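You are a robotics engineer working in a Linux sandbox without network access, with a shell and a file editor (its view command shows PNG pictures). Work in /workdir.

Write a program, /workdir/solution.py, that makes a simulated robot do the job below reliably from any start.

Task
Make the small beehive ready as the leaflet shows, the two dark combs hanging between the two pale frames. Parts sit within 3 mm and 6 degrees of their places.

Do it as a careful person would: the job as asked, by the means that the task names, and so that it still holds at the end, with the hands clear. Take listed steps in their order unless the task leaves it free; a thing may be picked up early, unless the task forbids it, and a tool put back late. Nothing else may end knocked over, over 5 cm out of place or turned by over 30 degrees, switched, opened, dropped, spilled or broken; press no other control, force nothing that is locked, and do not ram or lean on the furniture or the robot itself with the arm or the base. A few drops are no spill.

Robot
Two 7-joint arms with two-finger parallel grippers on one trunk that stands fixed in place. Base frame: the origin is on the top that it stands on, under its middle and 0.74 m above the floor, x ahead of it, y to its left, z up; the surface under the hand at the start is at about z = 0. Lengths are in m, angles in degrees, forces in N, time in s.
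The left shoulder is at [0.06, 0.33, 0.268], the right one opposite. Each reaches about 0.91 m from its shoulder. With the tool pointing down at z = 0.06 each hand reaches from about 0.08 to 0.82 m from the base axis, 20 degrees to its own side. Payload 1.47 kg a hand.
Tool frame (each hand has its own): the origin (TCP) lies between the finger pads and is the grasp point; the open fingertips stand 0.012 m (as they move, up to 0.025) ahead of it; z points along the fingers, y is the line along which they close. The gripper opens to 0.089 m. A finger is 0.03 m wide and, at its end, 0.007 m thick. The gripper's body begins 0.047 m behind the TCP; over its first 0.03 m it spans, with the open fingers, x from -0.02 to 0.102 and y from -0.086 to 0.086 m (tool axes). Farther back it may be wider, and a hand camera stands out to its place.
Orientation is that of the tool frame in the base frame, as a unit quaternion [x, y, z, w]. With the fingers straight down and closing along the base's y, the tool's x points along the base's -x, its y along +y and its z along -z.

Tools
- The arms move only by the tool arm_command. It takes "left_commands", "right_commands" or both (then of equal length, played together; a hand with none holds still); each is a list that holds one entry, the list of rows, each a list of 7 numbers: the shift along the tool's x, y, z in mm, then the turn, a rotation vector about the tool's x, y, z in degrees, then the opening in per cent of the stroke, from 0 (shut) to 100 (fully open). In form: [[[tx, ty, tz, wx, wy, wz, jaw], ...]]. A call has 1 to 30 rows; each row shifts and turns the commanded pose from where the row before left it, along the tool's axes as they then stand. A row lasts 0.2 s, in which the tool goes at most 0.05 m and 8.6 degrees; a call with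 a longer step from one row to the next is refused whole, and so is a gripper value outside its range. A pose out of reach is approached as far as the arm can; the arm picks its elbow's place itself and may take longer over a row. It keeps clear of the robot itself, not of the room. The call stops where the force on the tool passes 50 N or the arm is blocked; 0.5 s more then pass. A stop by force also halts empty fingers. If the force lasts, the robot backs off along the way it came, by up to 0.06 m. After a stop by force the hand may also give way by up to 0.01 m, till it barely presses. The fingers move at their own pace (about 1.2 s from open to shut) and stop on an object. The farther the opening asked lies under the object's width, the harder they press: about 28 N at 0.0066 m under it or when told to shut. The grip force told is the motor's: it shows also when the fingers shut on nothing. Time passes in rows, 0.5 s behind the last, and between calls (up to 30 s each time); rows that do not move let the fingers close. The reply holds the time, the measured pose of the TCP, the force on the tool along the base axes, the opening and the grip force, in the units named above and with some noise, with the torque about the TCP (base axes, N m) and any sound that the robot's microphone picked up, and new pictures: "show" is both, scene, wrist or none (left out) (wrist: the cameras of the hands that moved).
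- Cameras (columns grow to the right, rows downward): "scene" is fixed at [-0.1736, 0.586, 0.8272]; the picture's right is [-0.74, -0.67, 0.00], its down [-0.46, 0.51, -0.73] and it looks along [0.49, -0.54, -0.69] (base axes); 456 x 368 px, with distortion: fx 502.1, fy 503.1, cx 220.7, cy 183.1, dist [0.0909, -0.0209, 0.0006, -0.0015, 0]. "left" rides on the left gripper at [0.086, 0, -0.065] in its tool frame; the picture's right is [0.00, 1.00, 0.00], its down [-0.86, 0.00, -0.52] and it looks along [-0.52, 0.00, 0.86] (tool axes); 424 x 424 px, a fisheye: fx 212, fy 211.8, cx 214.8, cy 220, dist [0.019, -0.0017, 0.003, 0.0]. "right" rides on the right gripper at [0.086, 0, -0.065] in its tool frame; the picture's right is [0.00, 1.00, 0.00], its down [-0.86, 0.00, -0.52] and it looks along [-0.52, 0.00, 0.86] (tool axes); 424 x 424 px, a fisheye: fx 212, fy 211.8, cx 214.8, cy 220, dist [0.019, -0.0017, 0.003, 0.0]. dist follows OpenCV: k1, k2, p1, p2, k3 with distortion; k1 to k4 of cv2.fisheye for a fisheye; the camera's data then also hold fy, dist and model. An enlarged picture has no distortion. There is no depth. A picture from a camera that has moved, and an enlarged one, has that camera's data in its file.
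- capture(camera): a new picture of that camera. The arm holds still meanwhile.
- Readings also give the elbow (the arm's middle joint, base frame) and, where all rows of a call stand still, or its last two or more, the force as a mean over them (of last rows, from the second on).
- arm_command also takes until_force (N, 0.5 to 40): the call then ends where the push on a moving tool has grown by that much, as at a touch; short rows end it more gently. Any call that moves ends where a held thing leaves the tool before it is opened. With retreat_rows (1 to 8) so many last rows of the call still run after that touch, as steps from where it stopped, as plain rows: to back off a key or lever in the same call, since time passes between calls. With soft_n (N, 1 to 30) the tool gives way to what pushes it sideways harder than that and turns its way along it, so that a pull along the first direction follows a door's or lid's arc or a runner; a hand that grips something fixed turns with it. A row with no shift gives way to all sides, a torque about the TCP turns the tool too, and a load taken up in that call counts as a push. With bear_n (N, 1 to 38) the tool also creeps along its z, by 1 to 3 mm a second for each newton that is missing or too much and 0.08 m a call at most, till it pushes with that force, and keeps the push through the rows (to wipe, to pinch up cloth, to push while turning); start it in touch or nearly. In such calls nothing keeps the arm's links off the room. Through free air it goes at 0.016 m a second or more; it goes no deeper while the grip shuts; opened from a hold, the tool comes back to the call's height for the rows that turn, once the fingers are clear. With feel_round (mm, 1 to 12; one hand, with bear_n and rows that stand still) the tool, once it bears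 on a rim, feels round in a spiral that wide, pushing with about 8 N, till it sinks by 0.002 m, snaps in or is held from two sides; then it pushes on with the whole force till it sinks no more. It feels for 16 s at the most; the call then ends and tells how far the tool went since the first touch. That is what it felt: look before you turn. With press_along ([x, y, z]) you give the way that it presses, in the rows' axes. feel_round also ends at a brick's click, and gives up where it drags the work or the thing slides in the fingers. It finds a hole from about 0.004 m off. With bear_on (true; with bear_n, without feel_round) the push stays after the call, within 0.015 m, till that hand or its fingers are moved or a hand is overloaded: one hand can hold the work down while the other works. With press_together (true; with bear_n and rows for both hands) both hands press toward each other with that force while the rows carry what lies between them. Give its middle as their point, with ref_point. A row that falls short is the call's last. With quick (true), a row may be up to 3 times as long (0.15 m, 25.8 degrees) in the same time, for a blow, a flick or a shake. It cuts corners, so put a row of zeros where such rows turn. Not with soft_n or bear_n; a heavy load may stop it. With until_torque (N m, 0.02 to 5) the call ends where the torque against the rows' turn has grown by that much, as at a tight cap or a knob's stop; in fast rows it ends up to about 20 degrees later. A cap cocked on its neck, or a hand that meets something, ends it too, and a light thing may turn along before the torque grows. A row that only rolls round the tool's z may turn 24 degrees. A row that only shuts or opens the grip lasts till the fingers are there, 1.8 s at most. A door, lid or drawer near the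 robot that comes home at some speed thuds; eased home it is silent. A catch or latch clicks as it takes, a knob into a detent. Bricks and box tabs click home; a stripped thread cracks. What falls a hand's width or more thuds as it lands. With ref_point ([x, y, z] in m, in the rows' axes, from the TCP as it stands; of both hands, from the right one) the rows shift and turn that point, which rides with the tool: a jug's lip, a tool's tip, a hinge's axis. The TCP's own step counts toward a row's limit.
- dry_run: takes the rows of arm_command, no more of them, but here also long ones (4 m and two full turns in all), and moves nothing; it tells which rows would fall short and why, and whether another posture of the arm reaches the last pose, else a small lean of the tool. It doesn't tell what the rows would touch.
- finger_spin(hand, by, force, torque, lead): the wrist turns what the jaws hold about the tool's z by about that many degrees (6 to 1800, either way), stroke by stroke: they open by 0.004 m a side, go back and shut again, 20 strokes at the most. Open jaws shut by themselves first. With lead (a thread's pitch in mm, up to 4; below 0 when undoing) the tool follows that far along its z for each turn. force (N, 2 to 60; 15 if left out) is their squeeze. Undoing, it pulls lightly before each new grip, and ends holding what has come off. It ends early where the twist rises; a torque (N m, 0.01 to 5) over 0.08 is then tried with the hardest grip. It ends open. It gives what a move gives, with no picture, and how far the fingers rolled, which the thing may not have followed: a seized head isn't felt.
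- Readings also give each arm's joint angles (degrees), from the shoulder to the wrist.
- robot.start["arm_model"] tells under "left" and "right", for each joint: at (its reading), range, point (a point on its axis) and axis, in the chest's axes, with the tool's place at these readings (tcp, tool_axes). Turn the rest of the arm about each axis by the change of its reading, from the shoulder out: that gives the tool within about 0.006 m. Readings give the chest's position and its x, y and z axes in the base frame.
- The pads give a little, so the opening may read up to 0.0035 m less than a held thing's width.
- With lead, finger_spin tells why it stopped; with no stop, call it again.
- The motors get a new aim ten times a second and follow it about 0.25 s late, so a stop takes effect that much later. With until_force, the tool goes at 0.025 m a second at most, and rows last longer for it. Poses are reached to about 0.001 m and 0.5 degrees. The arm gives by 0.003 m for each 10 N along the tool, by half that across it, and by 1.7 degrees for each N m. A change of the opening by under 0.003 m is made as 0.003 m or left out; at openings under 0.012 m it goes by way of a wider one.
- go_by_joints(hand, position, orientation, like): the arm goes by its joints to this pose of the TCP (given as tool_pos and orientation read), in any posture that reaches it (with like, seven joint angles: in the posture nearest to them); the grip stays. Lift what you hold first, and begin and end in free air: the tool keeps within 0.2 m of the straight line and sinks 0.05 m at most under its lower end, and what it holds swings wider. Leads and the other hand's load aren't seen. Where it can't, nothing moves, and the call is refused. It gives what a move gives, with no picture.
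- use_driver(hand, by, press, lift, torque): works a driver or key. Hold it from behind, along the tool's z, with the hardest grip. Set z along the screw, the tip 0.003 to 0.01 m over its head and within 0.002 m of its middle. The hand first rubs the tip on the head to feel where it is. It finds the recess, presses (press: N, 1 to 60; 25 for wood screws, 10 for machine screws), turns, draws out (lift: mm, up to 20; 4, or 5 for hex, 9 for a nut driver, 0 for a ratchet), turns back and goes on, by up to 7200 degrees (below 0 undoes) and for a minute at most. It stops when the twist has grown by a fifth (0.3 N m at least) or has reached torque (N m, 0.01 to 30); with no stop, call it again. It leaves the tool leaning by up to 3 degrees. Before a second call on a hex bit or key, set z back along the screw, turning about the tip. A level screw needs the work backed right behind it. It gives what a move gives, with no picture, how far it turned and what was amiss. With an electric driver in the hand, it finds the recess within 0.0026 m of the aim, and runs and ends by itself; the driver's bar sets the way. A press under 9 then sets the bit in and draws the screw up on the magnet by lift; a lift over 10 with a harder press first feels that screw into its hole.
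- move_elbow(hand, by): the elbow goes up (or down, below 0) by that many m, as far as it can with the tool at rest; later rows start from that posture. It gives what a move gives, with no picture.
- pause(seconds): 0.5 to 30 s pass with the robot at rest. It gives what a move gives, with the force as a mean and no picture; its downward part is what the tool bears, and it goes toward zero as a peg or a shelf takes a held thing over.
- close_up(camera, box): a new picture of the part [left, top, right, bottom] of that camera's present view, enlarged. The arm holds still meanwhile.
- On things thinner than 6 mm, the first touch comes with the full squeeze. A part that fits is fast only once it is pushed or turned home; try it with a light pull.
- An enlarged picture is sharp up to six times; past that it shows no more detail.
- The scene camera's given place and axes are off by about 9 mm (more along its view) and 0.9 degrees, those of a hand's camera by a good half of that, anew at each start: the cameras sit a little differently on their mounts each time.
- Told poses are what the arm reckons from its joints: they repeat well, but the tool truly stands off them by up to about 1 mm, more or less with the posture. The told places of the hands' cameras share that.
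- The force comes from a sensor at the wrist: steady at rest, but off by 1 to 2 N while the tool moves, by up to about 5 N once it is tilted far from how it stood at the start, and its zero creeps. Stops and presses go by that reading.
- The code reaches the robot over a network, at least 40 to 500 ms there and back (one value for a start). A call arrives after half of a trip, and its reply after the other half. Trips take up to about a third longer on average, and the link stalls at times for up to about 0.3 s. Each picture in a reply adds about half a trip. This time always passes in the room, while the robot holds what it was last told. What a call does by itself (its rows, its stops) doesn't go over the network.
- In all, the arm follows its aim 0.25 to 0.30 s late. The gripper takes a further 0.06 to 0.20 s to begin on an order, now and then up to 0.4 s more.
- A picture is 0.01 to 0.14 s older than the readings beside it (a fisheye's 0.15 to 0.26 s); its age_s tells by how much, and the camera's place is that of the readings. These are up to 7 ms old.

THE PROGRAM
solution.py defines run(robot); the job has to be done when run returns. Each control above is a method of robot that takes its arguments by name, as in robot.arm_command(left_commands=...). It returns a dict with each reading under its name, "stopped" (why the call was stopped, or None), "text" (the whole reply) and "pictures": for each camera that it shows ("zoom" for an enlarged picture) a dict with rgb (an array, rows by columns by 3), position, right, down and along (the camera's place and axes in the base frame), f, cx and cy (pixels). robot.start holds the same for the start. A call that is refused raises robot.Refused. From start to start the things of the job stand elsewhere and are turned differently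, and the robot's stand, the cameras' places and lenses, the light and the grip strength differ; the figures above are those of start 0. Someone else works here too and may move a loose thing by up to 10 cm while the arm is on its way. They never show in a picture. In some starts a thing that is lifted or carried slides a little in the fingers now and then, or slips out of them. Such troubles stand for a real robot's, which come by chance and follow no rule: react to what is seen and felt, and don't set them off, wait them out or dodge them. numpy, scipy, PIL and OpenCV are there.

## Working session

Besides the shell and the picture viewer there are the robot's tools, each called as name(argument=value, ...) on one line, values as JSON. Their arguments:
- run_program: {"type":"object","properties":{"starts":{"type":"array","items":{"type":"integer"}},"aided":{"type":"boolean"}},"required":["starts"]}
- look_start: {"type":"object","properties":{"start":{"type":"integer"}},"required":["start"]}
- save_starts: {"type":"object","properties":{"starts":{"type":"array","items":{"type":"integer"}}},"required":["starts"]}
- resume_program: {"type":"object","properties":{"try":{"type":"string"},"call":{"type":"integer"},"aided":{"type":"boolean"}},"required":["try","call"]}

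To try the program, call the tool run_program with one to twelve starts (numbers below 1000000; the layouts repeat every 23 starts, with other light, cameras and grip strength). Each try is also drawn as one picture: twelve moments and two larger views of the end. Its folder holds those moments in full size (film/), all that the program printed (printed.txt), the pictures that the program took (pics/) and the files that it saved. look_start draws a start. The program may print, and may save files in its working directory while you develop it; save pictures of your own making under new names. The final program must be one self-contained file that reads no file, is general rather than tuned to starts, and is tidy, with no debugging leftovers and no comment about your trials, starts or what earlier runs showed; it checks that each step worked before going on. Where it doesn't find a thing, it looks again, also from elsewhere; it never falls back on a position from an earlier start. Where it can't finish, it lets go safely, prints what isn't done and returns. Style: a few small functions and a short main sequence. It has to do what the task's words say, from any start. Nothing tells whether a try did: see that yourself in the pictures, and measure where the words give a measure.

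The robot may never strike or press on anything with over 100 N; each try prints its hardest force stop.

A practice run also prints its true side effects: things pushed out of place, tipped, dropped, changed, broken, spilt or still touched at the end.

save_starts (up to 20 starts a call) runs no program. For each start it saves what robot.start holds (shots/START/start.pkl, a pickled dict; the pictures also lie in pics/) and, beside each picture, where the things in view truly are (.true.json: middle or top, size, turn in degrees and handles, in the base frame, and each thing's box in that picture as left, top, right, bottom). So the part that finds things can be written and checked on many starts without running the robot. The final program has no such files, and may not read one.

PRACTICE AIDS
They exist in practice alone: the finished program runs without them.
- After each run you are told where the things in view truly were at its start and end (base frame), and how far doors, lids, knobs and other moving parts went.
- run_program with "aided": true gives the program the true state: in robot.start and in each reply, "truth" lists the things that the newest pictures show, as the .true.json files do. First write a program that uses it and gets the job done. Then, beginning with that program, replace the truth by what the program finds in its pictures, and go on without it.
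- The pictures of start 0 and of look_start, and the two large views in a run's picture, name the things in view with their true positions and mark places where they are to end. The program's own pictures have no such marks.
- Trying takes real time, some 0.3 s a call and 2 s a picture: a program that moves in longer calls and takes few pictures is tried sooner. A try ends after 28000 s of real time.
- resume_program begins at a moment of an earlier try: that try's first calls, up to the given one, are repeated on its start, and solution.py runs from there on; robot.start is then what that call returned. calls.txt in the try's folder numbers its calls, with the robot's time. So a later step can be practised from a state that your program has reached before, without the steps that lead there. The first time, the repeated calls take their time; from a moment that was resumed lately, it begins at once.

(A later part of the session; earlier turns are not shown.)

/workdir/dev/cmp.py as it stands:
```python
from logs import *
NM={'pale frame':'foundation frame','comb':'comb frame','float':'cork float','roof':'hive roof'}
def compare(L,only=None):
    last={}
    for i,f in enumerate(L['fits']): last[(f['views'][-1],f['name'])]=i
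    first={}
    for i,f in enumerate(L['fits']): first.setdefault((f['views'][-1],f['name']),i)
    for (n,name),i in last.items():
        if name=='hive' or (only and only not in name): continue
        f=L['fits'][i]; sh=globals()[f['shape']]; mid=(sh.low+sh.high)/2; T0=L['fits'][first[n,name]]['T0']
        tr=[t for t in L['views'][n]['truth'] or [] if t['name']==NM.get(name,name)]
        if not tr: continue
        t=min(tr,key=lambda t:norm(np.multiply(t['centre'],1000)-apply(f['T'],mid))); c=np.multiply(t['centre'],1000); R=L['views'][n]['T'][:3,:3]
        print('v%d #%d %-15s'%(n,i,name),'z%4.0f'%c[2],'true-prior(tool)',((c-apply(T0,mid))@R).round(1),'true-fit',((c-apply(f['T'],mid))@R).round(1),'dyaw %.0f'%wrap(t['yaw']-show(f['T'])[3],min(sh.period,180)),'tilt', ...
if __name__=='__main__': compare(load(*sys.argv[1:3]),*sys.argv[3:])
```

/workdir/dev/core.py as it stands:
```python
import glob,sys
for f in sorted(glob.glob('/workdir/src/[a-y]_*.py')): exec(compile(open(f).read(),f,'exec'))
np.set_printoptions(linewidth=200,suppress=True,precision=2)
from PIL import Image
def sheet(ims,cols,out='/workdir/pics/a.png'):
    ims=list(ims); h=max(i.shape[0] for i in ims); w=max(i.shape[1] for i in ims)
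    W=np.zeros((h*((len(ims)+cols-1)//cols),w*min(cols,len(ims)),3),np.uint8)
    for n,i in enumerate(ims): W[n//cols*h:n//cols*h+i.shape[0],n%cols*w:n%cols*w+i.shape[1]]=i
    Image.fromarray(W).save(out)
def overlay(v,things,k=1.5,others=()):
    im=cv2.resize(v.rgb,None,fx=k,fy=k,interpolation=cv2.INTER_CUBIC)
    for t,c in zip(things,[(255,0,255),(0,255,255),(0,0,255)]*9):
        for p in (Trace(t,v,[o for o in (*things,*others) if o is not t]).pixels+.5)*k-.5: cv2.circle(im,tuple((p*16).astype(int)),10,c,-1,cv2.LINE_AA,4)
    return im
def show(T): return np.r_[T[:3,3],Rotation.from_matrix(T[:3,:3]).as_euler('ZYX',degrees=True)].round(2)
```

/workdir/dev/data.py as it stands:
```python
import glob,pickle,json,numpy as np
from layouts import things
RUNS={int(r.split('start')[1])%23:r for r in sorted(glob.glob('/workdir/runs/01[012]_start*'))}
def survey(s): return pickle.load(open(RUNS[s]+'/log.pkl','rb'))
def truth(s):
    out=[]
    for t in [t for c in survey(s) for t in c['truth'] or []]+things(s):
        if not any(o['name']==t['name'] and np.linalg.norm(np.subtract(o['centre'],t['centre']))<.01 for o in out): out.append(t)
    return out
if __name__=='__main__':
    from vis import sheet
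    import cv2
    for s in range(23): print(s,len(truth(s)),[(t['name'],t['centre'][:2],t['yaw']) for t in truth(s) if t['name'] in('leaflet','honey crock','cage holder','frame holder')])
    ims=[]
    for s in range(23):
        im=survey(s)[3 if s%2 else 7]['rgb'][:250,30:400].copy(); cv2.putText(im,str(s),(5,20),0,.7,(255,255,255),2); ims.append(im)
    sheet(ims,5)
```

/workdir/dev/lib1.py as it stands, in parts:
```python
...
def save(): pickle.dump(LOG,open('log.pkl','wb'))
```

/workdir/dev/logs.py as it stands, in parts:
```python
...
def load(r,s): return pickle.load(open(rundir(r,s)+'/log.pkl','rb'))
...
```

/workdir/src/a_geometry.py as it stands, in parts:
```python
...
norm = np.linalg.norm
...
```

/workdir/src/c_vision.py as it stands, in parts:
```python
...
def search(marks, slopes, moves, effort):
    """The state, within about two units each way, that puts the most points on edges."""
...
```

```bash
cd /workdir/dev; cat > att.py <<'E'
import sys,glob,re,collections
for r in sys.argv[1:]:
  res=collections.defaultdict(list)
  for d in sorted(glob.glob('/workdir/runs/%03d_*'%int(r))):
    part=None;n=0;last=None
    for l in open(d+'/log.txt'):
        if '=====' in l: part=' '.join(re.findall('[a-z]+',l.split('=====')[1])); n=0;last=None
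        m=re.search(r'fit#\d+\* ([a-z ]+) \[(\d+)\]',l)
        if m and m[1]==part: last=m[2]
        if re.search(r' ar \d+ 3 \[',l) and last: n+=1; last=None
        if (' done ' in l or 'TROUBLE' in l) and n: res[part].append('%d%s'%(n,'!'*('TROUBLE' in l))); n=0
  for k,v in res.items(): print(r,k,*v)
E
python3 att.py 22 25; W=150 ./lg 25 12 730 815 'fit#[0-9]+ |hive|ar 1 ' | head -40
```

```text
22 queen excluder 4 1 1 1 1 4
22 feeder trough 1 1 1 1 1 1
22 float 1 1 1 1 1 1 1 1 1 1 1
22 pale frame 1 1 1 1 1 1 1 1 1
22 comb 2 1 1! 1! 1 1! 1! 1 1 1! 1! 1! 1 1 1 2 1
22 crown board 1 1 9
22 feed bung 1 1 1
22 queen cage 1 1 1
22 roof 1 1 1
22 entrance slide 1
25 queen excluder 1 1 1 1 1 1 1 1 1 1 2 1
25 feeder trough 1 1 1 1 1 1 1 1 1 1 1 1
25 float 1 1 1 1 1 1 1 1 1 1 1 1 1 1 1 1 1 1 1 1 1 1 1 1
25 pale frame 1 1! 2! 1 1 1 1 1 1 1 1 1 1 1 1! 1! 1 4 1 5 1 1! 1 1! 1 1 2 1 1
25 comb 3 1 1 1 1 1 1 1 1 1 2 1 1 1 1 1 1 3 2 1 1 1 1 1
25 entrance slide 4 1 4! 15! 1 2 4 1 1 1 1
25 crown board 2 1 1 1 1! 1 1 1 4 15! 4 1
25 feed bung 1 1! 1 1 1! 1 1 1 1 1 1 1! 1
25 queen cage 1 1 1! 1 1 1 1 1 1 1
25 roof 1 1 1 1 1 1 1 1 1
 733.3 l ar 13 3 [170.7 46.9 118.5 -119.2 9.8 -179.5] gap 13.9 F [-0.3 -1.6 0.1] STOP row 6 (left hand): touch
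 735.3 fit#410* entrance slide [102] share 0.79 d [-0.2 0. 0. 0. -0.2 0.2] at [183.4 68.1 55. -28.5 -0.2 0.1] 
 735.3 fit#412* entrance slide [102] share 0.80 d [0.1 0. 0.5 0.1 0.4 0.] at [183.2 67.9 55.3 -28.7 -0.1 -0.5] 
 738.5 l ar 13 3 [169.9 47. 119.3 -120.7 9.7 -179.5] gap 13.9 F [0.1 -1. 1.3] STOP row 5 (left hand): touch
 740.5 fit#418* entrance slide [103] share 0.79 d [-0.3 -0. -0.1 -0. 0.1 0.2] at [183.3 68.6 53.8 -29.8 -0.3 0.2] 
 740.5 fit#420* entrance slide [103] share 0.78 d [-0.4 -0. -0. -0. -0.1 0.2] at [183.2 68.6 53.9 -29.8 -0.2 0.3] 
 745.4 l ar 12 3 [173.1 51.6 119.5 -121.2 9.4 -179.8] gap 13.9 F [-0.7 -0.1 1.3] STOP row 5 (left hand): touch
 747.4 fit#426* entrance slide [104] share 0.66 d [0.1 0.5 -0. -0.1 0.2 -0.] at [185.3 73. 53.3 -30.3 0. -0.3] 
 747.4 fit#428* entrance slide [104] share 0.67 d [0.2 0.6 -0.1 -0.1 0.2 0.] at [185.3 73. 53.3 -30.3 0. -0.3] 
 752.3 l ar 13 3 [172.4 54.9 119.4 -122. 9.7 -179.7] gap 13.9 F [-1.7 -2.7 0.3] STOP row 5 (left hand): touch
 754.3 fit#434* entrance slide [105] share 0.72 d [0.1 -0. 0.1 -0.3 -0.1 -0.2] at [185.3 77. 53.9 -31.4 -0.4 0.] 
 754.3 fit#436* entrance slide [105] share 0.73 d [0.2 -0. 0.1 -0.3 0. -0.2] at [185.3 77. 53.8 -31.4 -0.4 -0.] 
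 758.4 l ar 13 3 [170.9 58.5 119.5 -123.9 9.8 179.5] gap 13.9 F [0. -0.6 1.4] STOP row 5 (left hand): touch
 760.4 fit#442* entrance slide [106] share 0.71 d [0.1 0.5 0.1 -0.5 0.1 -0.4] at [184.2 79.9 54.2 -33.5 -0.2 -0.1] 
 760.4 fit#444* entrance slide [106] share 0.79 d [0.9 -0.1 0.4 -0.1 1. -0.1] at [184.1 79.9 54.2 -33.1 0.3 -1.] 
 764.7 l ar 13 3 [170.7 61.5 118.1 -123.3 9.6 179.6] gap 13.9 F [-0.8 -0.7 -0.2] STOP row 6 (left hand): touch
 766.6 fit#450* entrance slide [107] share 0.74 d [-0.2 0.2 -0.3 -0.1 -0.3 -0.4] at [184.2 82.1 54.7 -33.3 -0.3 0.1] 
 766.6 fit#452* entrance slide [107] share 0.72 d [2. -0.5 -0.7 0.2 1.2 -0.1] at [184.8 82.6 53.8 -33.1 -0. -1.3] 
 772.5 l ar 13 3 [169.5 62.6 118.8 -124.2 9.8 179.2] gap 13.9 F [0.1 -0.8 0.5] STOP row 5 (left hand): touch
 774.4 fit#458* entrance slide [108] share 0.76 d [0.3 -0.2 0.3 0.1 0. -0.2] at [182.5 83.3 54.4 -34.2 -0. 0.1] 
 774.4 fit#460* entrance slide [108] share 0.71 d [2.1 -0.3 0.9 0.1 2. -0.2] at [182.4 83.2 54.3 -34.2 0. -1.9] 
 777.8 l ar 13 3 [171.3 63.4 118.7 -123.9 9.5 179.3] gap 13.9 F [-0.2 -1. -0.2] STOP row 6 (left hand): touch
 779.7 fit#466* entrance slide [109] share 0.76 d [-0. 0.2 -0.1 0. -0. -0.2] at [184.2 84.8 53.9 -34.4 0.1 -0.1] 
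 779.7 fit#468* entrance slide [109] share 0.70 d [2.9 -0.1 0. -0.1 2.3 -0.1] at [184.8 85.1 53.2 -34.3 -0. -2.5] 
 783.1 l ar 13 3 [172. 63.8 119. -123.9 9.4 179.2] gap 13.9 F [-0.3 -0.3 0.7] STOP row 5 (left hand): touch
 785.0 fit#474* entrance slide [110] share 0.78 d [-0.2 0.1 -0.1 0. 0. -0.2] at [184.4 84.8 54.2 -34.4 0.2 0.] 
 785.0 fit#476* entrance slide [110] share 0.78 d [-0.3 0.1 -0.1 -0.1 -0.1 -0.1] at [184.4 84.7 54.3 -34.4 0.1 0.1] 
 789.3 l ar 13 3 [172.6 65.3 119.5 -123.3 9.4 179.9] gap 13.9 F [-0.2 -1.6 0.5] STOP row 6 (left hand): touch
 791.4 fit#482* entrance slide [111] share 0.76 d [0.2 0.1 0.4 0. 0.1 -0.1] at [185.9 86.7 54.6 -34. -0.3 -0.2] 
 791.4 fit#484* entrance slide [111] share 0.82 d [2.8 -0.1 0.7 -0.1 2.5 -0.2] at [186.4 86.8 54.1 -34.1 -0.5 -2.5] 
 794.9 l ar 13 3 [170.6 68.5 118.9 -124.2 9.4 179.6] gap 13.9 F [0.5 -2.5 0.7] STOP row 6 (left hand): touch
 796.9 fit#490* entrance slide [112] share 0.76 d [-0.2 -0.2 -0.4 -0. -0.1 -0.1] at [183.9 90.5 54. -34.9 0. 0.1] 
 796.9 fit#492* entrance slide [112] share 0.73 d [1.9 -0.3 -0.6 -0.1 1.5 -0.3] at [184.5 90.8 53.2 -35.1 -0.1 -1.5] 
 800.9 l ar 12 3 [170.1 68.3 119.8 -124.7 9.5 179.4] gap 13.9 F [0.2 0. 1.3] STOP row 4 (left hand): touch
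 802.8 fit#498* entrance slide [113] share 0.78 d [-0.2 0.2 0.1 0. 0. -0.] at [183.7 88.7 53.8 -35.5 0.1 0.1] 
 802.8 fit#500* entrance slide [113] share 0.74 d [2.6 -0. -0.2 -0.1 2.1 -0.1] at [184.4 89.2 52.7 -35.5 -0. -2.] 
 807.8 l ar 13 3 [173.8 71.3 119.1 -124.5 9.3 179.6] gap 13.9 F [-1.9 -2.7 0.2] STOP row 5 (left hand): touch
 809.8 fit#506* entrance slide [114] share 0.76 d [-0. 0.1 -0.1 -0.1 -0.1 -0.2] at [186.9 92.5 53.9 -35.2 -0.2 -0.1] 
 809.8 fit#508* entrance slide [114] share 0.80 d [2.7 -0.1 0.2 -0.3 2.5 -0.2] at [187.5 92.5 53.2 -35.1 -0.5 -2.7] 
 814.4 l ar 13 3 [175.5 72.5 119.7 -124.9 9.7 179.1] gap 13.9 F [0.1 0.3 1.3] STOP row 4 (left hand): touch
```

```bash
cd /workdir/dev; W=150 ./lg 25 6 1085 1160 'fit#[0-9]+ |ar [12] \[' | awk '!(/fit#/ && n++%2==0)' | head -42; python3 cmp.py 25 6 crown | head -12
```

```text
1085.2 l go 0 [235.5 79.4 202.3 -13.2 -0. 179.8] gap 16.1 F [0.2 0.6 -1.4] [56 -32 -1 150 0 61 42] 
1086.5 fit#448* hive [128] share 0.59 d [0.5 0.6 0.1 0. 0. -0.2] at [230.5 86.8 -1.7 -103.5 0. 0.] 
1089.8 fit#452* hive [129] share 0.61 d [0.3 1. 0.2 0. 0. 0.] at [230.6 87.4 -1.4 -103.5 0. 0.] 
1089.8 fit#456* crown board [128, 129] share 0.58 d [0.4 -0.7 0.2 0.1 -0.2 0.1] at [229.1 87.2 155.3 -103.1 -0.3 -0.2] 
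1094.3 l ar 6 5 [227.5 69.9 161.8 -13.7 -0.3 -179.8] gap 16.1 F [-0.1 0.4 -1.3] 
1095.6 fit#460* hive [130] share 0.69 d [0.4 0.6 -0. 0. 0. 0.] at [231. 87.8 -1.1 -103.5 0. 0.] 
1095.6 fit#464* crown board [130] share 0.49 d [-0.2 -0.1 -0.1 0.1 0.1 -0.1] at [232.1 87.4 127.2 -103.7 -0. 0.2] 
1099.6 l ar 6 3 [226.3 69. 155.6 -13.6 0.1 -179.5] gap 16.1 F [0.1 0.6 -1.3] STOP row 5 (left hand): touch
1102.0 fit#468* hive [131] share 0.69 d [-0.2 -0.5 0.2 0. 0. -0.] at [230.7 86.8 -0.8 -103.5 0. 0.] 
1102.0 fit#472* crown board [131] share 0.54 d [-1.7 0.6 0.3 0.5 -0.1 0.2] at [232.1 86.7 123. -103.5 -0.3 -0.3] 
1105.9 l ar 6 3 [225.5 70.2 155.6 -13. -0.3 -179.3] gap 16.1 F [0.2 1.3 0.3] STOP row 5 (left hand): touch
1108.2 fit#476* hive [132] share 0.70 d [0.2 0.3 0. 0. 0. -0.] at [231. 87.7 -1. -103.5 0. 0.] 
1108.2 fit#480* crown board [132] share 0.52 d [-0.7 0.1 0.3 0. -0.2 0.7] at [231. 87.6 123.4 -102.7 0.1 -0.1] 
1113.3 l ar 6 3 [225.4 70. 155.8 -13.4 -0.3 -179.3] gap 16.1 F [0.2 1.1 -0.1] STOP row 4 (left hand): touch
1115.6 fit#484* hive [133] share 0.68 d [-0.2 -0.5 0.2 0. 0. 0.] at [230.7 87. -0.7 -103.5 0. 0.] 
1115.6 fit#488* crown board [133] share 0.53 d [-1.5 -0. 0. -0.1 -0.1 0.] at [231.8 87.5 122.8 -103.5 -0. -0.2] 
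1120.2 l ar 6 3 [226. 69.2 151.2 -13.3 -0.7 -178.9] gap 16.1 F [0.2 0.3 -1.9] STOP row 6 (left hand): touch
1122.7 fit#492* hive [134] share 0.71 d [0.2 -0. 0. 0. 0. 0.1] at [231.1 87.6 -0.8 -103.5 0. 0.] 
1122.7 fit#496* crown board [134] share 0.53 d [-0.5 -0.3 -0.2 0.1 0.1 -0.3] at [231.7 87.6 123.2 -103.5 0.1 0.2] 
1126.3 l ar 6 3 [225. 68.7 156.3 -12.7 -0.7 -179.] gap 16.1 F [0.4 1.1 -1.] STOP row 3 (left hand): touch
1128.6 fit#500* hive [135] share 0.70 d [-0.1 -0.4 0.1 0. 0. -0.1] at [230.9 87.2 -0.8 -103.5 0. 0.] 
1128.6 fit#504* crown board [135] share 0.52 d [1. 0.3 0. 0. -0.2 0.4] at [229.8 86.9 123.6 -103.1 0.1 0.] 
1133.2 l ar 6 3 [226.4 69.6 151.4 -13.7 -0.4 -178.7] gap 16.1 F [-0.1 0.5 0.1] STOP row 6 (left hand): touch
1135.7 fit#508* hive [136] share 0.72 d [0. -0.9 0.3 0. 0. -0.] at [231. 86.7 -0.6 -103.5 0. 0.] 
1135.7 fit#512* crown board [136] share 0.55 d [-1.2 -0.1 0. -1.2 0.2 0.2] at [232.7 88.1 123. -103.9 1.1 -0.1] 
1139.7 l ar 6 3 [225.3 69.5 155.5 -12.6 -0.2 179.9] gap 16.1 F [0.5 1.1 -0.2] STOP row 4 (left hand): touch
1142.0 fit#516* hive [137] share 0.65 d [-0.1 0.1 0. 0. 0. -0.1] at [231.1 87.6 -0.9 -103.6 0. 0.] 
1142.0 fit#520* crown board [137] share 0.51 d [1.2 0.5 0.2 0.2 -0.3 0.1] at [229.7 87.4 123.3 -102.9 -0. -0.4] 
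1146.0 l ar 6 3 [224.8 72. 155.7 -13.6 -0.6 179.7] gap 16.1 F [0.1 0.9 -1.4] STOP row 4 (left hand): touch
1148.3 fit#524* hive [138] share 0.59 d [-0.5 -1. 0.3 0. 0. 0.1] at [230.6 86.8 -0.6 -103.5 0. 0.] 
1148.3 fit#528* crown board [138] share 0.49 d [0.8 0. -0.1 -0. -0.4 -0.1] at [229.5 89.3 123. -103.5 -0.3 -0.2] 
1152.6 l ar 6 3 [226.9 70.6 151.2 -13.6 -0.7 -179.5] gap 16.1 F [0. 0.3 0.8] 
1153.9 l ar 1 5 [226.9 70.7 151. -13.6 -0.7 -179.5] gap 16.1 F [0.2 0.4 -0.2] STOP row 1 (left hand): touch
1156.5 fit#532* hive [139] share 0.76 d [0.1 0.3 -0.1 0. 0. -0.] at [231. 88.1 -1.1 -103.5 0. 0.] 
1156.5 fit#536* crown board [139] share 0.57 d [-1.1 -0.2 0.4 -0.8 0.1 -0.1] at [232.7 88.5 123.4 -103.5 0.7 -0.1] 
v80 #311 crown board     z  12 true-prior(tool) [ 0.1  0.8 -0.8] true-fit [-0.2  0.8 -0.7] dyaw -0 tilt 0 share 0.72
v94 #339 crown board     z  12 true-prior(tool) [-0.2  0.8 -0.7] true-fit [-0.3  0.5 -0.4] dyaw -0 tilt 0 share 0.73
v100 #367 crown board     z  12 true-prior(tool) [-0.3  0.5 -0.4] true-fit [-0.2  0.7 -0.5] dyaw -0 tilt 0 share 0.75
v110 #395 crown board     z  12 true-prior(tool) [-0.2  0.7 -0.5] true-fit [-0.3  0.7 -0.9] dyaw -0 tilt 0 share 0.74
v124 #423 crown board     z  12 true-prior(tool) [-0.3  0.7 -0.8] true-fit [-0.1  0.5 -0.5] dyaw -0 tilt 0 share 0.73
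v126 #440 crown board     z  12 true-prior(tool) [-0.1  0.5 -0.6] true-fit [-0.3  1.5  0.2] dyaw -0 tilt 0 share 0.74
v127 #445 crown board     z  12 true-prior(tool) [-0.3  1.5  0.2] true-fit [-0.3  1.5  0.1] dyaw -0 tilt 0 share 0.72
v129 #457 crown board     z 166 true-prior(tool) [-0.4  0.6  0.6] true-fit [0.1 1.2 0.8] dyaw 0 tilt 0 share 0.59
v130 #465 crown board     z 138 true-prior(tool) [0.5 1.4 0.8] true-fit [0.2 1.4 0.7] dyaw -0 tilt 0 share 0.48
v131 #473 crown board     z 134 true-prior(tool) [-0.3  2.   0.4] true-fit [-1.9  1.3  0.5] dyaw -0 tilt 0 share 0.55
v132 #481 crown board     z 134 true-prior(tool) [-1.4  1.2  0.6] true-fit [-1.8  1.1  0.9] dyaw -0 tilt 0 share 0.52
v133 #489 crown board     z 133 true-prior(tool) [-1.2  1.2  1.2] true-fit [-2.8  1.2  1.2] dyaw -1 tilt 0 share 0.51
```

```bash
cd /workdir/dev; K=1.9 C=2 python3 logs.py 25 6 v133 489+485
```

```text
(no output)
```

View /workdir/pics/a.png

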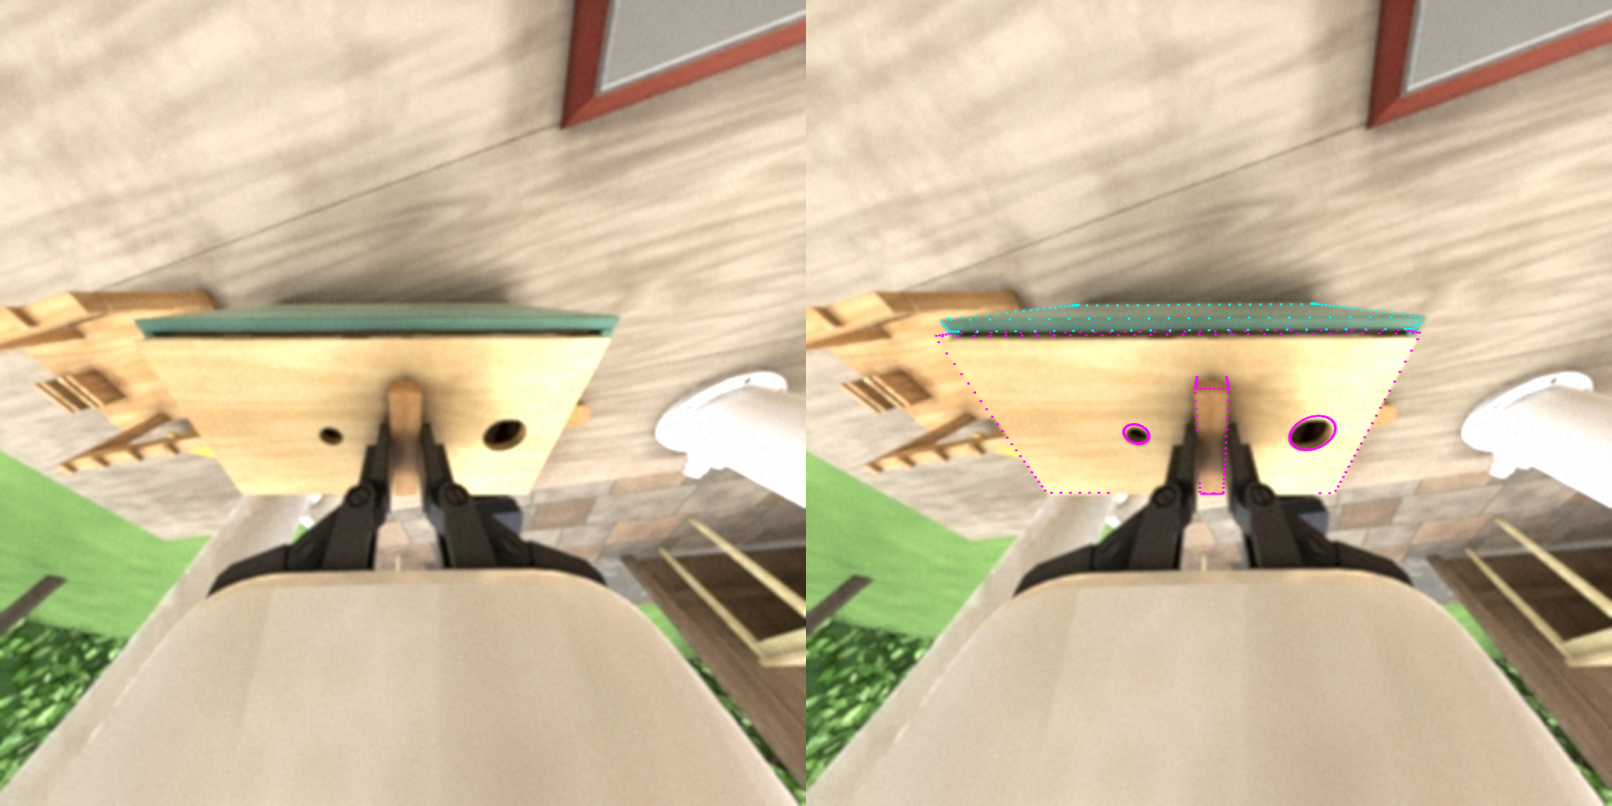

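```bash
cd /workdir/dev; grep -E "find|cage stand" ../runs/025_start14/log.txt | sed 's/  */ /g' | cut -c1-150 | head -24; W=150 ./lg 25 14 700 720 'fit#[0-9]+ '; python3 -c "
from logs import *
L=load(25,14)
for n,v in enumerate(L['views']):
    if 700<v['clock']<720: print(n,v['clock'],[(t['centre'],t['yaw'],t['size']) for t in v['truth'] if 'cage h' in t['name']])
"
```

```text
 51.3 find hive share 0.52 [ 297.4 43.5 -5.8 -176.6 0. 0. ] 2.1s
 51.3 find leaflet share 0.60 [652.6 189.2 -1. -93.2 0. 0. ] 3.1s
 93.2 find stocked holder share 0.75 [ 288.4 390.4 0.4 -114.5 0. 0. ] 3.2s
 93.2 find roof share 0.81 [ 498.3 -194.7 -1. 91.5 0. 0. ] 1.7s
 93.2 find crown board share 0.79 [ 170.4 -149.9 -0.7 -3.7 0. 0. ] 2.6s
 93.2 find feeder trough share 0.71 [470.2 313.1 1.7 129.4 0. 0. ] 1.9s
 93.2 find entrance slide share 0.68 [497.9 489.4 2.1 -52.5 0. 71. ] 2.0s
 93.2 find queen cage share 0.65 [ 479.7 -397.9 0.7 0.6 0. 0. ] 0.7s
 93.2 find float share 0.81 [491.9 411.7 0.9 8.4 0. 0. ] 2.1s
 93.2 find float share 0.79 [328.2 617.6 0.5 7.5 0. 0. ] 2.2s
 93.2 find feed bung share 0.75 [ 292.5 -257.1 9.2 -0.5 0. 0. ] 1.2s
 93.2 find cage stand share 0.29 [ 419.7 -766. 2.2 -91.8 0. 0. ] 1.9s
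 769.9 find cage stand share 0.29 [ 421.2 -764.4 -2.9 -89.7 0. 0. ] 1.8s
 851.5 find cage stand share 0.43 [286.5 459.9 -3. 136.9 0. 0. ] 2.0s
 997.1 fit#506* cage stand [130, 131, 132, 134] share 0.29 d [-0.3 -0.2 0.3 0. 0. 0.2] at [286.2 459.7 -2.7 137.1 0. 0. ] 
 997.1 fit#507 cage stand [130, 131, 132, 134] share 0.34 d [-0.3 1. 0. 0. 0. 0.9] at [285.8 460.7 -2.7 138. 0. 0. ] 
 997.1 fit#508* cage stand [130, 131, 132, 134] share 0.44 d [ 2.5 -9. 0. 0. 0. -5.1] at [288.9 450.9 -3. 131.9 0. 0. ] 
 997.1 fit#509 cage stand [130, 131, 132, 134] share 0.46 d [ 1.4 -0.4 0. 0. 0. -0.8] at [290.3 450.5 -2.9 131.1 0. 0. ] 
 997.1 find queen cage share 0.37 [ 496.9 -384.8 -5.6 -1. 0. 0. ] 0.7s
1044.4 fit#518* cage stand [140, 142, 141, 144] share 0.49 d [ 1.3 0.5 -0.7 0. 0. -0.3] at [291.6 451. -3.6 130.8 0. 0. ] 
1044.4 fit#519 cage stand [140, 142, 141, 144] share 0.54 d [ 1.2 -0.2 -0.1 0. 0. -0.6] at [292.8 450.8 -3.7 130.2 0. 0. ] 
1044.4 fit#520* cage stand [140, 142, 141, 144] share 0.55 d [ 4.2 -0.2 -0.7 0. 0. -2. ] at [294.5 450.3 -3.7 129.1 0. 0. ] 
1044.4 fit#521 cage stand [140, 142, 141, 144] share 0.55 d [-0.2 0.1 -0. 0. 0. 0.1] at [294.4 450.4 -3.7 129.2 0. 0. ] 
1044.4 find queen cage share 0.44 [ 504.6 -371.4 3.2 1.6 0. 0. ] 0.9s
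 700.1 l ar 1 [150.1 800. 399.8 -0.1 0.1 180.] gap 43.7 F [-0.1 0.4 0.2] 
 703.1 l go 0 [626.2 380.9 301.9 -45.5 1.3 -178.7] gap 43.7 F [-0.3 0.3 0.1] [0 18 -5 82 0 80 -51] 
 704.6 l go 0 [572.1 13.1 241.9 -68. 0.8 -179.] gap 43.7 F [-0.6 0.4 0.3] [33 26 -1 80 -1 74 -36] 
 706.4 l go 0 [291.2 -256. 177.9 -90.5 -0.2 -180.] gap 43.7 F [-0.3 0.5 0.] [67 34 2 78 -1 68 -21] 
 707.5 fit#410* feed bung [97] share 0.76 d [-0.3 -1.2 1.1 0.3 -0.1 3.3] at [292.2 -258.3 10.3 2.8 -0.1 0.3] 
 710.3 l ar 5 [292.8 -258.7 82.2 -87.2 0.5 179.8] gap 43.7 F [-0.3 0.6 0.2] 
 711.4 fit#411* feed bung [98] share 0.77 d [-0.3 0. -0.7 0.1 0. -0.1] at [291.9 -258.3 9.6 2.7 -0.1 0.4] 
 711.4 fit#413* feed bung [98] share 0.76 d [-0.3 0.1 -0.8 0.2 -0. 3.9] at [291.9 -258.2 9.5 6.7 -0.1 0.4] 
 712.8 l ar 1 [290.4 -261. 72. -88.1 -0.3 180.] gap 45.3 F [-2.7 2.3 9.9] 
 713.6 l ar 1 [290.5 -261.2 72. -87.7 0.2 -180.] gap 45.3 F [-2.7 1.6 9.4] 
 715.0 l ar 1 [290.7 -258.6 64.1 -87.4 0.4 -179.9] gap 47.1 F [-1.7 -0.5 6.5] 
 715.9 l ar 1 [292.3 -257.8 62.5 -87.4 0.6 -179.8] gap 46.7 F [-2.2 0.1 4.7] 
 717.8 l ar 8 4 [291.6 -258. 53.6 -87.6 0.3 -179.8] gap 47.6 F [-0.7 1.8 3.4] STOP row 7 (left hand): touch
 717.8 TROUBLE the fingers met something
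97 707.5 [([0.297, -0.264, 0.025], -81.0, [0.036, 0.104, 0.05])]
98 711.4 [([0.297, -0.264, 0.025], -81.0, [0.036, 0.104, 0.05])]
```

```bash
cd /workdir/dev; K=1.3 C=3 python3 logs.py 25 14 v97 v98 v9; python3 - <<'E'
from data import *
for s in range(23):
    T=truth(s); h=[t for t in T if t['name']=='cage holder']
    if h:
        c=np.array(h[0]['centre'][:2]); o=min((t for t in T if t is not h[0]),key=lambda t:np.linalg.norm(np.array(t['centre'][:2])-c))
        print(s,h[0]['centre'],h[0]['yaw'],o['name'],round(np.linalg.norm(np.array(o['centre'][:2])-c)*1000))
E
```

```text
0 [0.282, -0.445, 0.025] -90.0 queen cage 119
1 [0.282, -0.245, 0.025] -90.0 queen cage 124
2 [0.232, -0.695, 0.025] -90.0 feed bung 154
3 [0.282, -0.645, 0.025] -90.0 queen cage 97
4 [0.232, -0.295, 0.025] -90.0 feed bung 148
5 [0.268, -0.673, 0.025] -82.0 queen cage 53
6 [0.282, -0.345, 0.025] -90.0 queen cage 76
7 [0.282, -0.245, 0.025] -90.0 feed bung 132
8 [0.282, -0.445, 0.025] -90.0 crown board 159
9 [0.282, -0.645, 0.025] -90.0 feed bung 140
10 [0.282, -0.645, 0.025] -90.0 queen cage 47
11 [0.282, -0.345, 0.025] -90.0 queen cage 98
12 [0.282, -0.345, 0.025] -90.0 feed bung 66
13 [0.282, -0.345, 0.025] -90.0 crown board 159
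14 [0.297, -0.264, 0.025] -81.0 feed bung 9
15 [0.232, -0.595, 0.025] -90.0 queen cage 56
16 [0.282, -0.495, 0.025] -90.0 queen cage 110
17 [0.232, -0.695, 0.025] -90.0 feed bung 79
18 [0.232, -0.695, 0.025] -90.0 feed bung 70
19 [0.282, -0.545, 0.025] -90.0 queen cage 109
20 [0.282, -0.645, 0.025] -90.0 queen cage 116
21 [0.282, -0.245, 0.025] -90.0 feed bung 115
22 [0.282, -0.245, 0.025] -90.0 feed bung 73
```

View /workdir/pics/a.png

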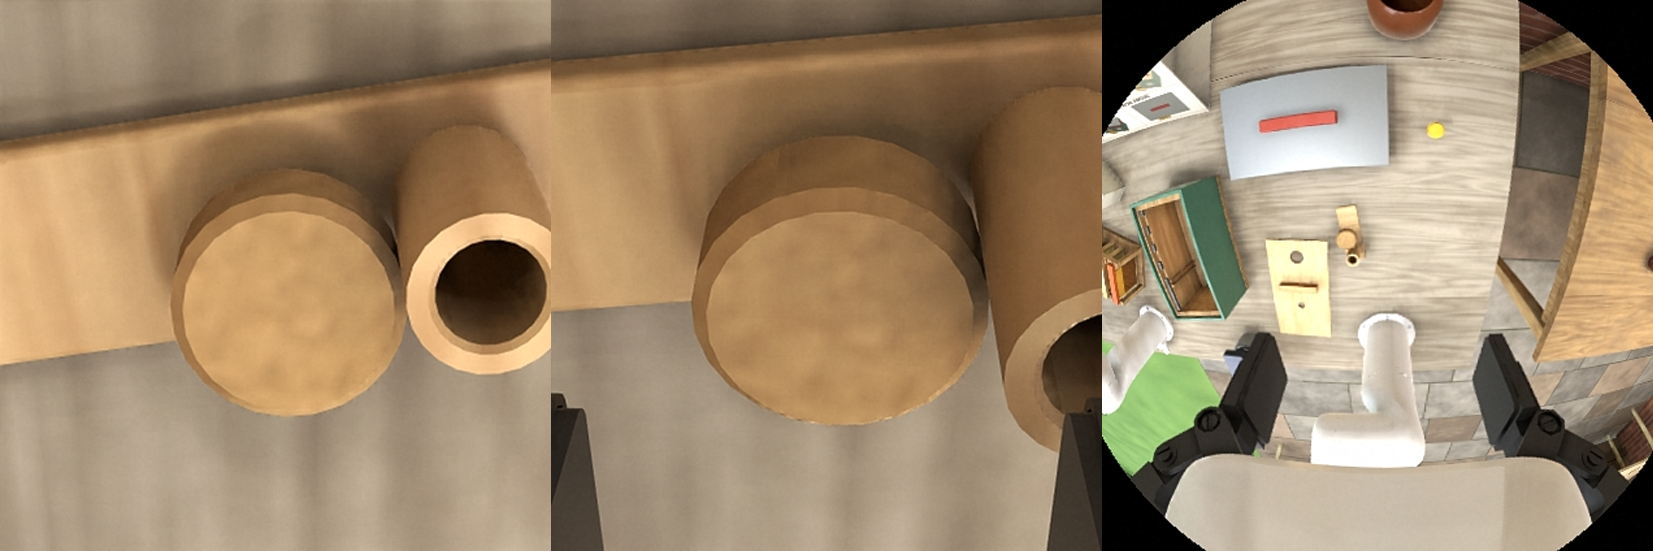

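```bash
cd /workdir/dev; W=150 ./lg 25 18 975 1030 'fit#[0-9]+ |hive'; python3 cmp.py 25 18 slide; echo; W=150 ./lg 25 20 785 812 'fit#[0-9]+ |hive'
```

```text
 975.2 r go 0 [596.9 -377.5 292.5 13.4 0. 179.] gap 59.9 F [0.3 0.1 -0.3] [-3 12 -2 92 -1 76 -18] 
 978.5 r go 0 [264. 204. 176.1 26.3 0.1 -180.] gap 59.9 F [0.3 0.2 -0.3] [68 22 2 97 -1 61 43] 
 980.0 fit#440* entrance slide [111] share 0.92 d [0.8 -0.4 1.6 -0.3 -1. -0.2] at [299.1 221.3 4.5 -63.7 -0.7 71.8] 
 983.8 r ar 6 [261.5 204.4 65.5 26.6 -1. 179.5] gap 59.9 F [0.5 0.1 -0.3] 
 985.2 fit#441* entrance slide [112] share 0.93 d [0.2 0.2 -0.2 -0.1 -0.1 0.1] at [299.3 221.6 4.4 -63.6 -0.8 71.8] 
 985.2 fit#443* entrance slide [112] share 0.88 d [0.3 0.2 -0.2 -0.2 -0.3 0.2] at [299.3 221.6 4.5 -63.5 -1.1 72.] 
 987.3 r ar 1 [263.5 205.1 49.8 26.6 -0.5 178.9] gap 59.9 F [0.4 0. -0.2] 
 988.5 r ar 1 [264.2 203.5 49.4 26.5 -0.5 178.9] gap 59.9 F [0.3 0.1 -0.2] 
 989.7 r ar 1 [262.7 204.6 49.4 26.6 -0.5 178.9] gap 59.9 F [0.3 0.1 -0.2] 
 992.5 r ar 9 4 [263.8 204.7 25. 26.6 -0.6 178.9] gap 59.9 F [0.3 0. -0.1] 
 994.6 r ar 1 [263.6 204.8 25.3 26.1 -0.5 179.] gap 50.0 F [0.3 0. -0.2] 
 996.8 r ar 6 [263.6 204.4 49.2 26.1 -0.5 179.] gap 50.0 F [0.2 0. -0.5] 
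1000.0 r ar 11 [263.3 204.4 181.1 26.2 -0.5 179.] gap 50.0 F [0.3 -0.1 -0.5] 
1002.4 r go 0 [379.9 -16.3 277. -90.2 35.3 -180.] gap 50.0 F [1. 1.2 -0.9] [32 -19 2 137 41 49 99] 
1004.1 l ar 1 [150.3 800.1 399.8 0. -0.2 180.] gap 18.9 F [-0.2 0.3 0.4] 
1007.3 l go 0 [479.7 474.7 375.3 41.3 -0.9 158.8] gap 18.9 F [-0.1 1.1 -0.7] [-18 -12 -10 109 19 78 10] 
1010.3 l go 0 [379.9 68.7 345.2 89.7 35.8 179.7] gap 18.9 F [-0.1 1.4 -1.1] [23 -27 1 132 37 64 100] 
1011.7 fit#446* entrance slide [113] share 0.67 d [-0.7 -2.6 -2.1 0.5 -0.7 -1.2] at [378.9 -38. 234.4 178.6 0.8 35.3] 
1014.2 l ar 3 [379.2 42.1 310.6 88.2 35.3 179.3] gap 18.9 F [-0.3 0.8 -0.8] 
1015.6 fit#447* entrance slide [114] share 0.65 d [0.2 0.3 1.1 0.1 -0.1 0.1] at [379.1 -37.7 235.5 178.8 0.8 35.2] 
1015.6 fit#449* entrance slide [114] share 0.66 d [0.1 1. 1.3 -0.1 -0.1 -0.1] at [379. -37. 235.8 178.6 0.9 35.4] 
1017.8 l ar 1 [380.2 33.3 299.5 88.2 35.3 179.3] gap 18.9 F [-0.1 0.9 -1.] 
1019.9 l ar 9 4 [380.6 28.6 293.4 88.2 35.3 179.3] gap 18.9 F [-0.4 0.5 -1.] STOP row 5 (left hand): touch
1019.9 TROUBLE the fingers met something
1021.2 l ar 1 [380.7 28.9 293.4 88.2 35.3 179.3] gap 24.8 F [-0.2 0.5 -1.1] 
1023.5 l ar 6 [380.2 63.4 342.5 88.2 35.3 179.3] gap 24.8 F [-0.1 1.1 -1.6] 
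1025.7 r ar 6 [380.2 -17.2 299.4 -90.2 35.2 179.9] gap 50.0 F [0.9 1.1 -0.9] 
1026.8 r ar 1 [380.1 -17.2 300.6 -90.2 35.2 179.9] gap 50.0 F [1.1 0.9 -1.] 
1026.8 TROUBLE the right arm has no free way
1028.5 l ar 1 [380.3 63.3 342.4 87.9 35. 178.9] gap 30.8 F [0. 0.9 -1.] 
v62 #197 entrance slide  z   5 true-prior(tool) [ 0.8  0.6 -1. ] true-fit [ 1.3  0.9 -1.5] dyaw -1 tilt 71 share 0.72
v73 #263 entrance slide  z   5 true-prior(tool) [ 1.2  0.8 -1.3] true-fit [ 0.8  0.8 -1.1] dyaw -0 tilt 71 share 0.69
v111 #440 entrance slide  z   5 true-prior(tool) [ 0.3  1.1 -1.2] true-fit [-0.2  0.4  0.4] dyaw -0 tilt 71 share 0.92
v112 #445 entrance slide  z   5 true-prior(tool) [-0.2  0.4  0.4] true-fit [-0.3  0.4 -0.1] dyaw -0 tilt 71 share 0.79
v113 #446 entrance slide  z 256 true-prior(tool) [ 0.5  0.1 -0.6] true-fit [ 1.4  0.8 -3.8] dyaw -1 tilt 36 share 0.67
v114 #451 entrance slide  z 256 true-prior(tool) [ 1.4  0.7 -3.8] true-fit [ 1.6  0.7 -2.4] dyaw -1 tilt 36 share 0.48

 786.7 l go 0 [517.3 215.9 337. -169.4 53.6 -154.8] gap 70.1 F [-0.3 0.6 0.3] [63 -28 -30 135 113 -22 79] 
 788.8 l go 0 [204.9 198.1 177.9 -138.2 4.7 -175.5] gap 70.1 F [-0.8 0.1 0.4] [105 -36 -36 152 149 -60 132] 
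 790.1 fit#354* entrance slide [92] share 0.68 d [0. -1.3 2. -0.4 0.6 1.3] at [254.9 212.3 17.7 -61.7 -0.1 87.3] 
 792.9 l ar 6 [216.7 196.1 69.8 -137.5 3.7 -175.5] gap 70.1 F [-0.9 0. 0.7] 
 794.2 fit#355* entrance slide [93] share 0.67 d [0.2 0.4 -0.5 -0.1 0.3 -0.] at [255.2 212.7 17. -61.7 -0.1 87.] 
 794.2 fit#357* entrance slide [93] share 0.69 d [0.3 0.4 -0.6 -0. 0.3 -0.] at [255.3 212.7 17. -61.7 -0. 87.1] 
 796.1 l ar 1 [219.7 196.1 53.7 -137. 3.6 -176.4] gap 70.1 F [-0.8 0.1 0.6] 
 797.2 l ar 1 [219.4 196.1 53.7 -137. 3.6 -175.9] gap 70.1 F [-0.9 0.2 0.6] 
 799.9 l ar 9 4 [220.9 195.6 29.2 -136.9 3.6 -175.9] gap 70.1 F [-0.7 0.1 0.7] 
 801.4 l ar 1 [227.3 187.2 28.3 -137. 2.8 -173.2] gap 62.7 F [-3.2 -3. 10.7] STOP row 1 (left hand): the force on the tool passed its limit at 65 N (t
 803.9 l ar 7 [225.3 191.9 53.7 -137.2 3.1 -174.5] gap 49.9 F [-1.1 0. 0.7] 
 806.9 l ar 11 [224.1 190.9 183.8 -137.2 3.1 -174.5] gap 49.9 F [-1.2 0.3 0.3] 
 806.9 TROUBLE the left arm refused to move: it found no way there; nothing moved
 809.4 l go 0 [413.1 97.7 269.6 164.9 44.7 -170.] gap 49.9 F [-1. 0.2 0.1] [86 -24 -29 140 116 -33 82] 
 809.4 TROUBLE the left arm refused to move: it found no way there; nothing moved
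 811.6 l go 0 [466.1 49.6 320.8 105.9 50.2 148.2] gap 49.9 F [-1. 0.4 -0.1] [75 -19 -23 137 99 -20 61] 
```

```bash
cd /workdir/dev; K=1.2 C=3 python3 logs.py 25 18 v113 446 451; cp ../pics/a.png ../pics/b.png; K=1.2 C=3 python3 logs.py 25 20 v92 v93 359; python3 -c "
from PIL import Image; import numpy as np
a,b=[np.array(Image.open('../pics/%s.png'%n)) for n in 'ba']; w=min(a.shape[1],b.shape[1]); Image.fromarray(np.r_[a[:,:w],b[:,:w]]).save('../pics/a.png')"
```

```text
(no output)
```

View /workdir/pics/a.png

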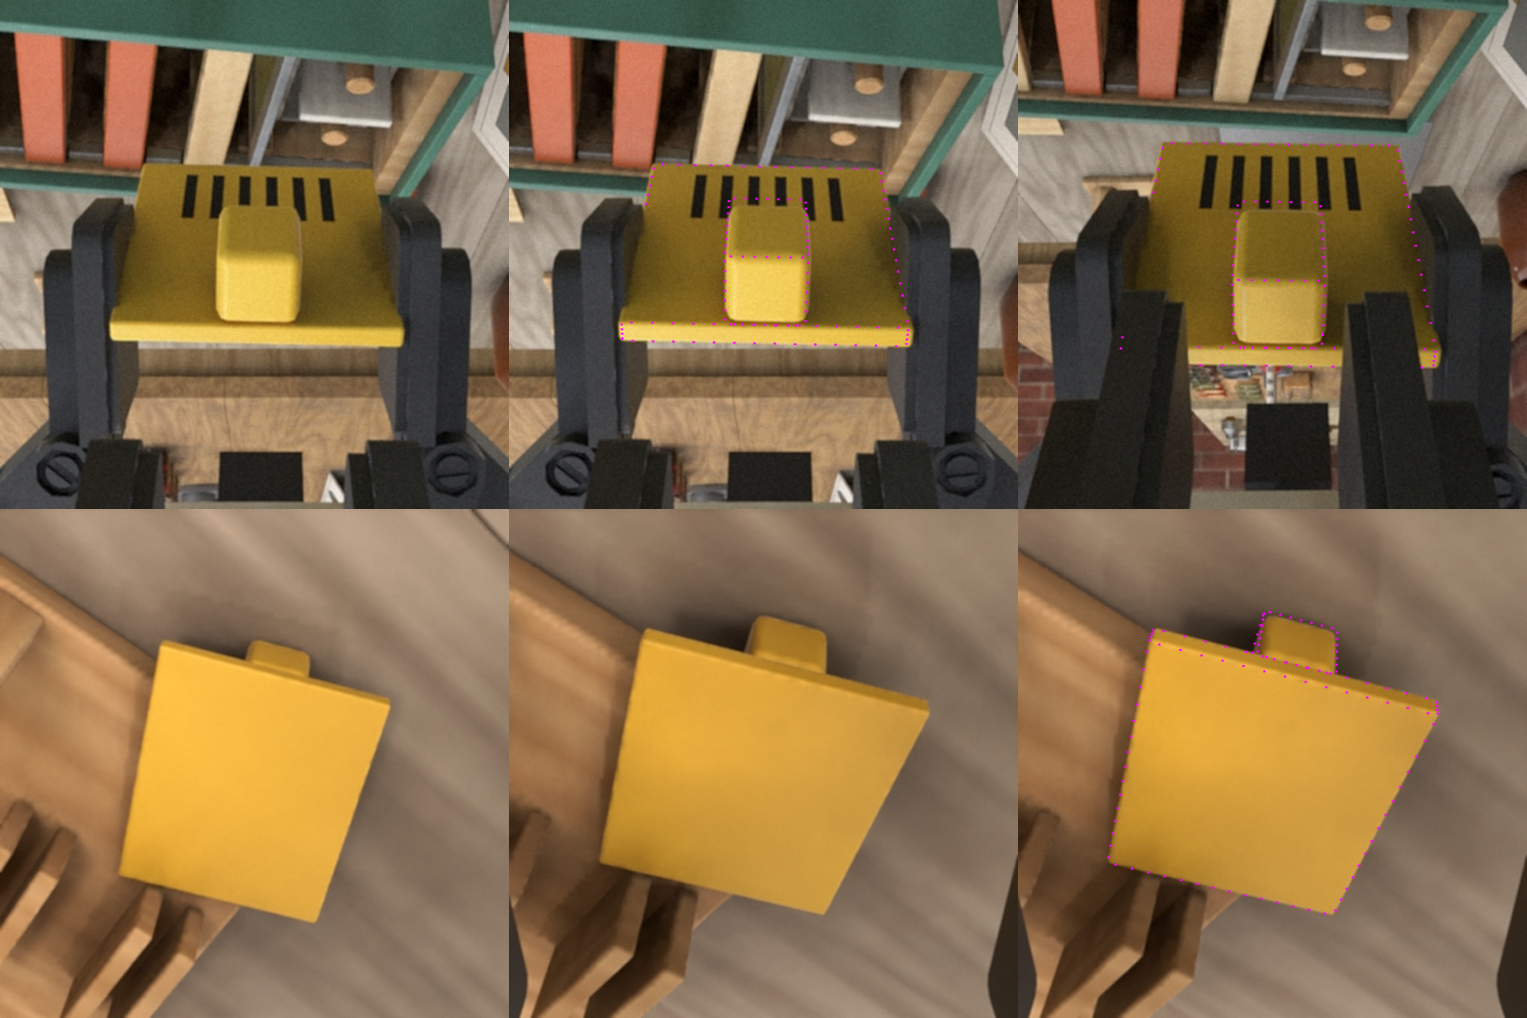

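```bash
cd /workdir/dev; W=150 ./lg 25 6 575 625 'fit#[0-9]+ |hive' | tail -22; grep -n "go_by" ../runs/025_start6/calls.txt | awk -F'[ :]+' '{print}' | sed -n '30,60p' | cut -c1-260 | grep -n "" | head -0; sed -n 1,3p ../runs/025_start6/calls.txt; grep -n -m12 -i "refus" ../runs/025_start6/calls.txt | cut -c1-200
```

```text
 590.8 l ar 23 5 [254.7 167. 145.8 -13.7 9.5 -179.8] gap 17.9 F [0.4 0.1 -1.2] 
 592.1 fit#280* pale frame [72] share 0.54 d [-0.1 0.1 0.3 0.1 0.4 -0.2] at [252. 168.4 42.8 -103.9 -0.1 0.6] 
 592.1 fit#282* pale frame [72] share 0.67 d [-1.3 -0.1 1.9 0.1 1.5 -0.] at [254.8 167.9 44.4 -103.7 -0.1 1.7] 
 594.1 l ar 1 [254.2 165.7 142.2 -13.7 10.1 -179.9] gap 17.9 F [0.2 -0.1 -1.2] 
 595.2 l ar 1 [254.6 167.4 142.1 -13.7 10.2 -180.] gap 17.9 F [0.5 0.1 -1.5] 
 596.2 l ar 1 [254.4 165.8 142.1 -13.7 10.1 -179.8] gap 17.9 F [0.3 0. -1.3] 
 598.8 l ar 8 3 [254.9 165.2 132.4 -13.6 10.1 -179.8] gap 17.9 F [0.3 0.6 -1.2] STOP row 8 (left hand): touch
 600.2 l ar 3 [254.8 165.2 142.2 -13.7 10.1 -179.9] gap 17.9 F [0.3 0. -1.5] 
 601.5 fit#288* pale frame [73] share 0.60 d [-0.6 -0.4 0.4 0.1 0.2 0.1] at [252.1 167.3 39.8 -103.7 -0.2 0.4] 
 601.5 fit#290* pale frame [73] share 0.69 d [-1.1 -0.5 1.2 0.1 0.7 0.1] at [253.3 167. 40.5 -103.7 -0.3 0.9] 
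 603.6 l ar 1 [254.9 167.5 142.1 -13.1 11.3 -179.6] gap 17.9 F [0.2 0. -1.7] 
 604.7 l ar 1 [254.9 167.3 141.9 -13.6 10.5 -179.5] gap 17.9 F [0.3 0. -1.4] 
 605.7 l ar 1 [253.3 167.6 141.8 -13.6 10.5 -179.5] gap 17.9 F [0.4 0. -1.3] 
 606.8 l ar 1 [254. 166.6 141.6 -13.6 10.5 -179.5] gap 17.9 F [0.6 -0.1 -1.3] 
 609.2 l ar 8 3 [254.5 167.1 129.4 -13.6 10.5 -179.5] gap 17.9 F [0.5 -0.1 -1.3] 
 610.4 l ar 1 [254.4 167.2 129.2 -13.6 10.5 -179.5] gap 22.1 F [0.3 0. -1.1] 
 612.1 l ar 4 [258.6 166.3 153. -13.6 10.5 -179.5] gap 22.1 F [0.2 0.2 -1.3] 
 613.7 l ar 4 [269.4 163.5 212.1 -13.6 10.4 -179.6] gap 22.1 F [0.4 -0.2 -1.1] 
 617.3 fit#296* pale frame [75] share 0.66 d [-0.4 0.2 0.9 -0. 0.3 0.2] at [251. 169.1 23.9 -103.5 0.1 -0.1] 
 617.3 fit#298* pale frame [75] share 0.79 d [1. 0.1 4.2 0.2 1.2 0.1] at [251.8 169.1 27.2 -103.6 0.1 -0.9] 
 617.3 done pale frame [-1.4 0.2 1.2 -0.1 0.1 0.1]
 617.3 ===== entrance slide [159. 421.9 6.9 54.5 0. 71.]
1 1.1 s arm_command
2 2.6 s arm_command
3 5.5 s go_by_joints
```

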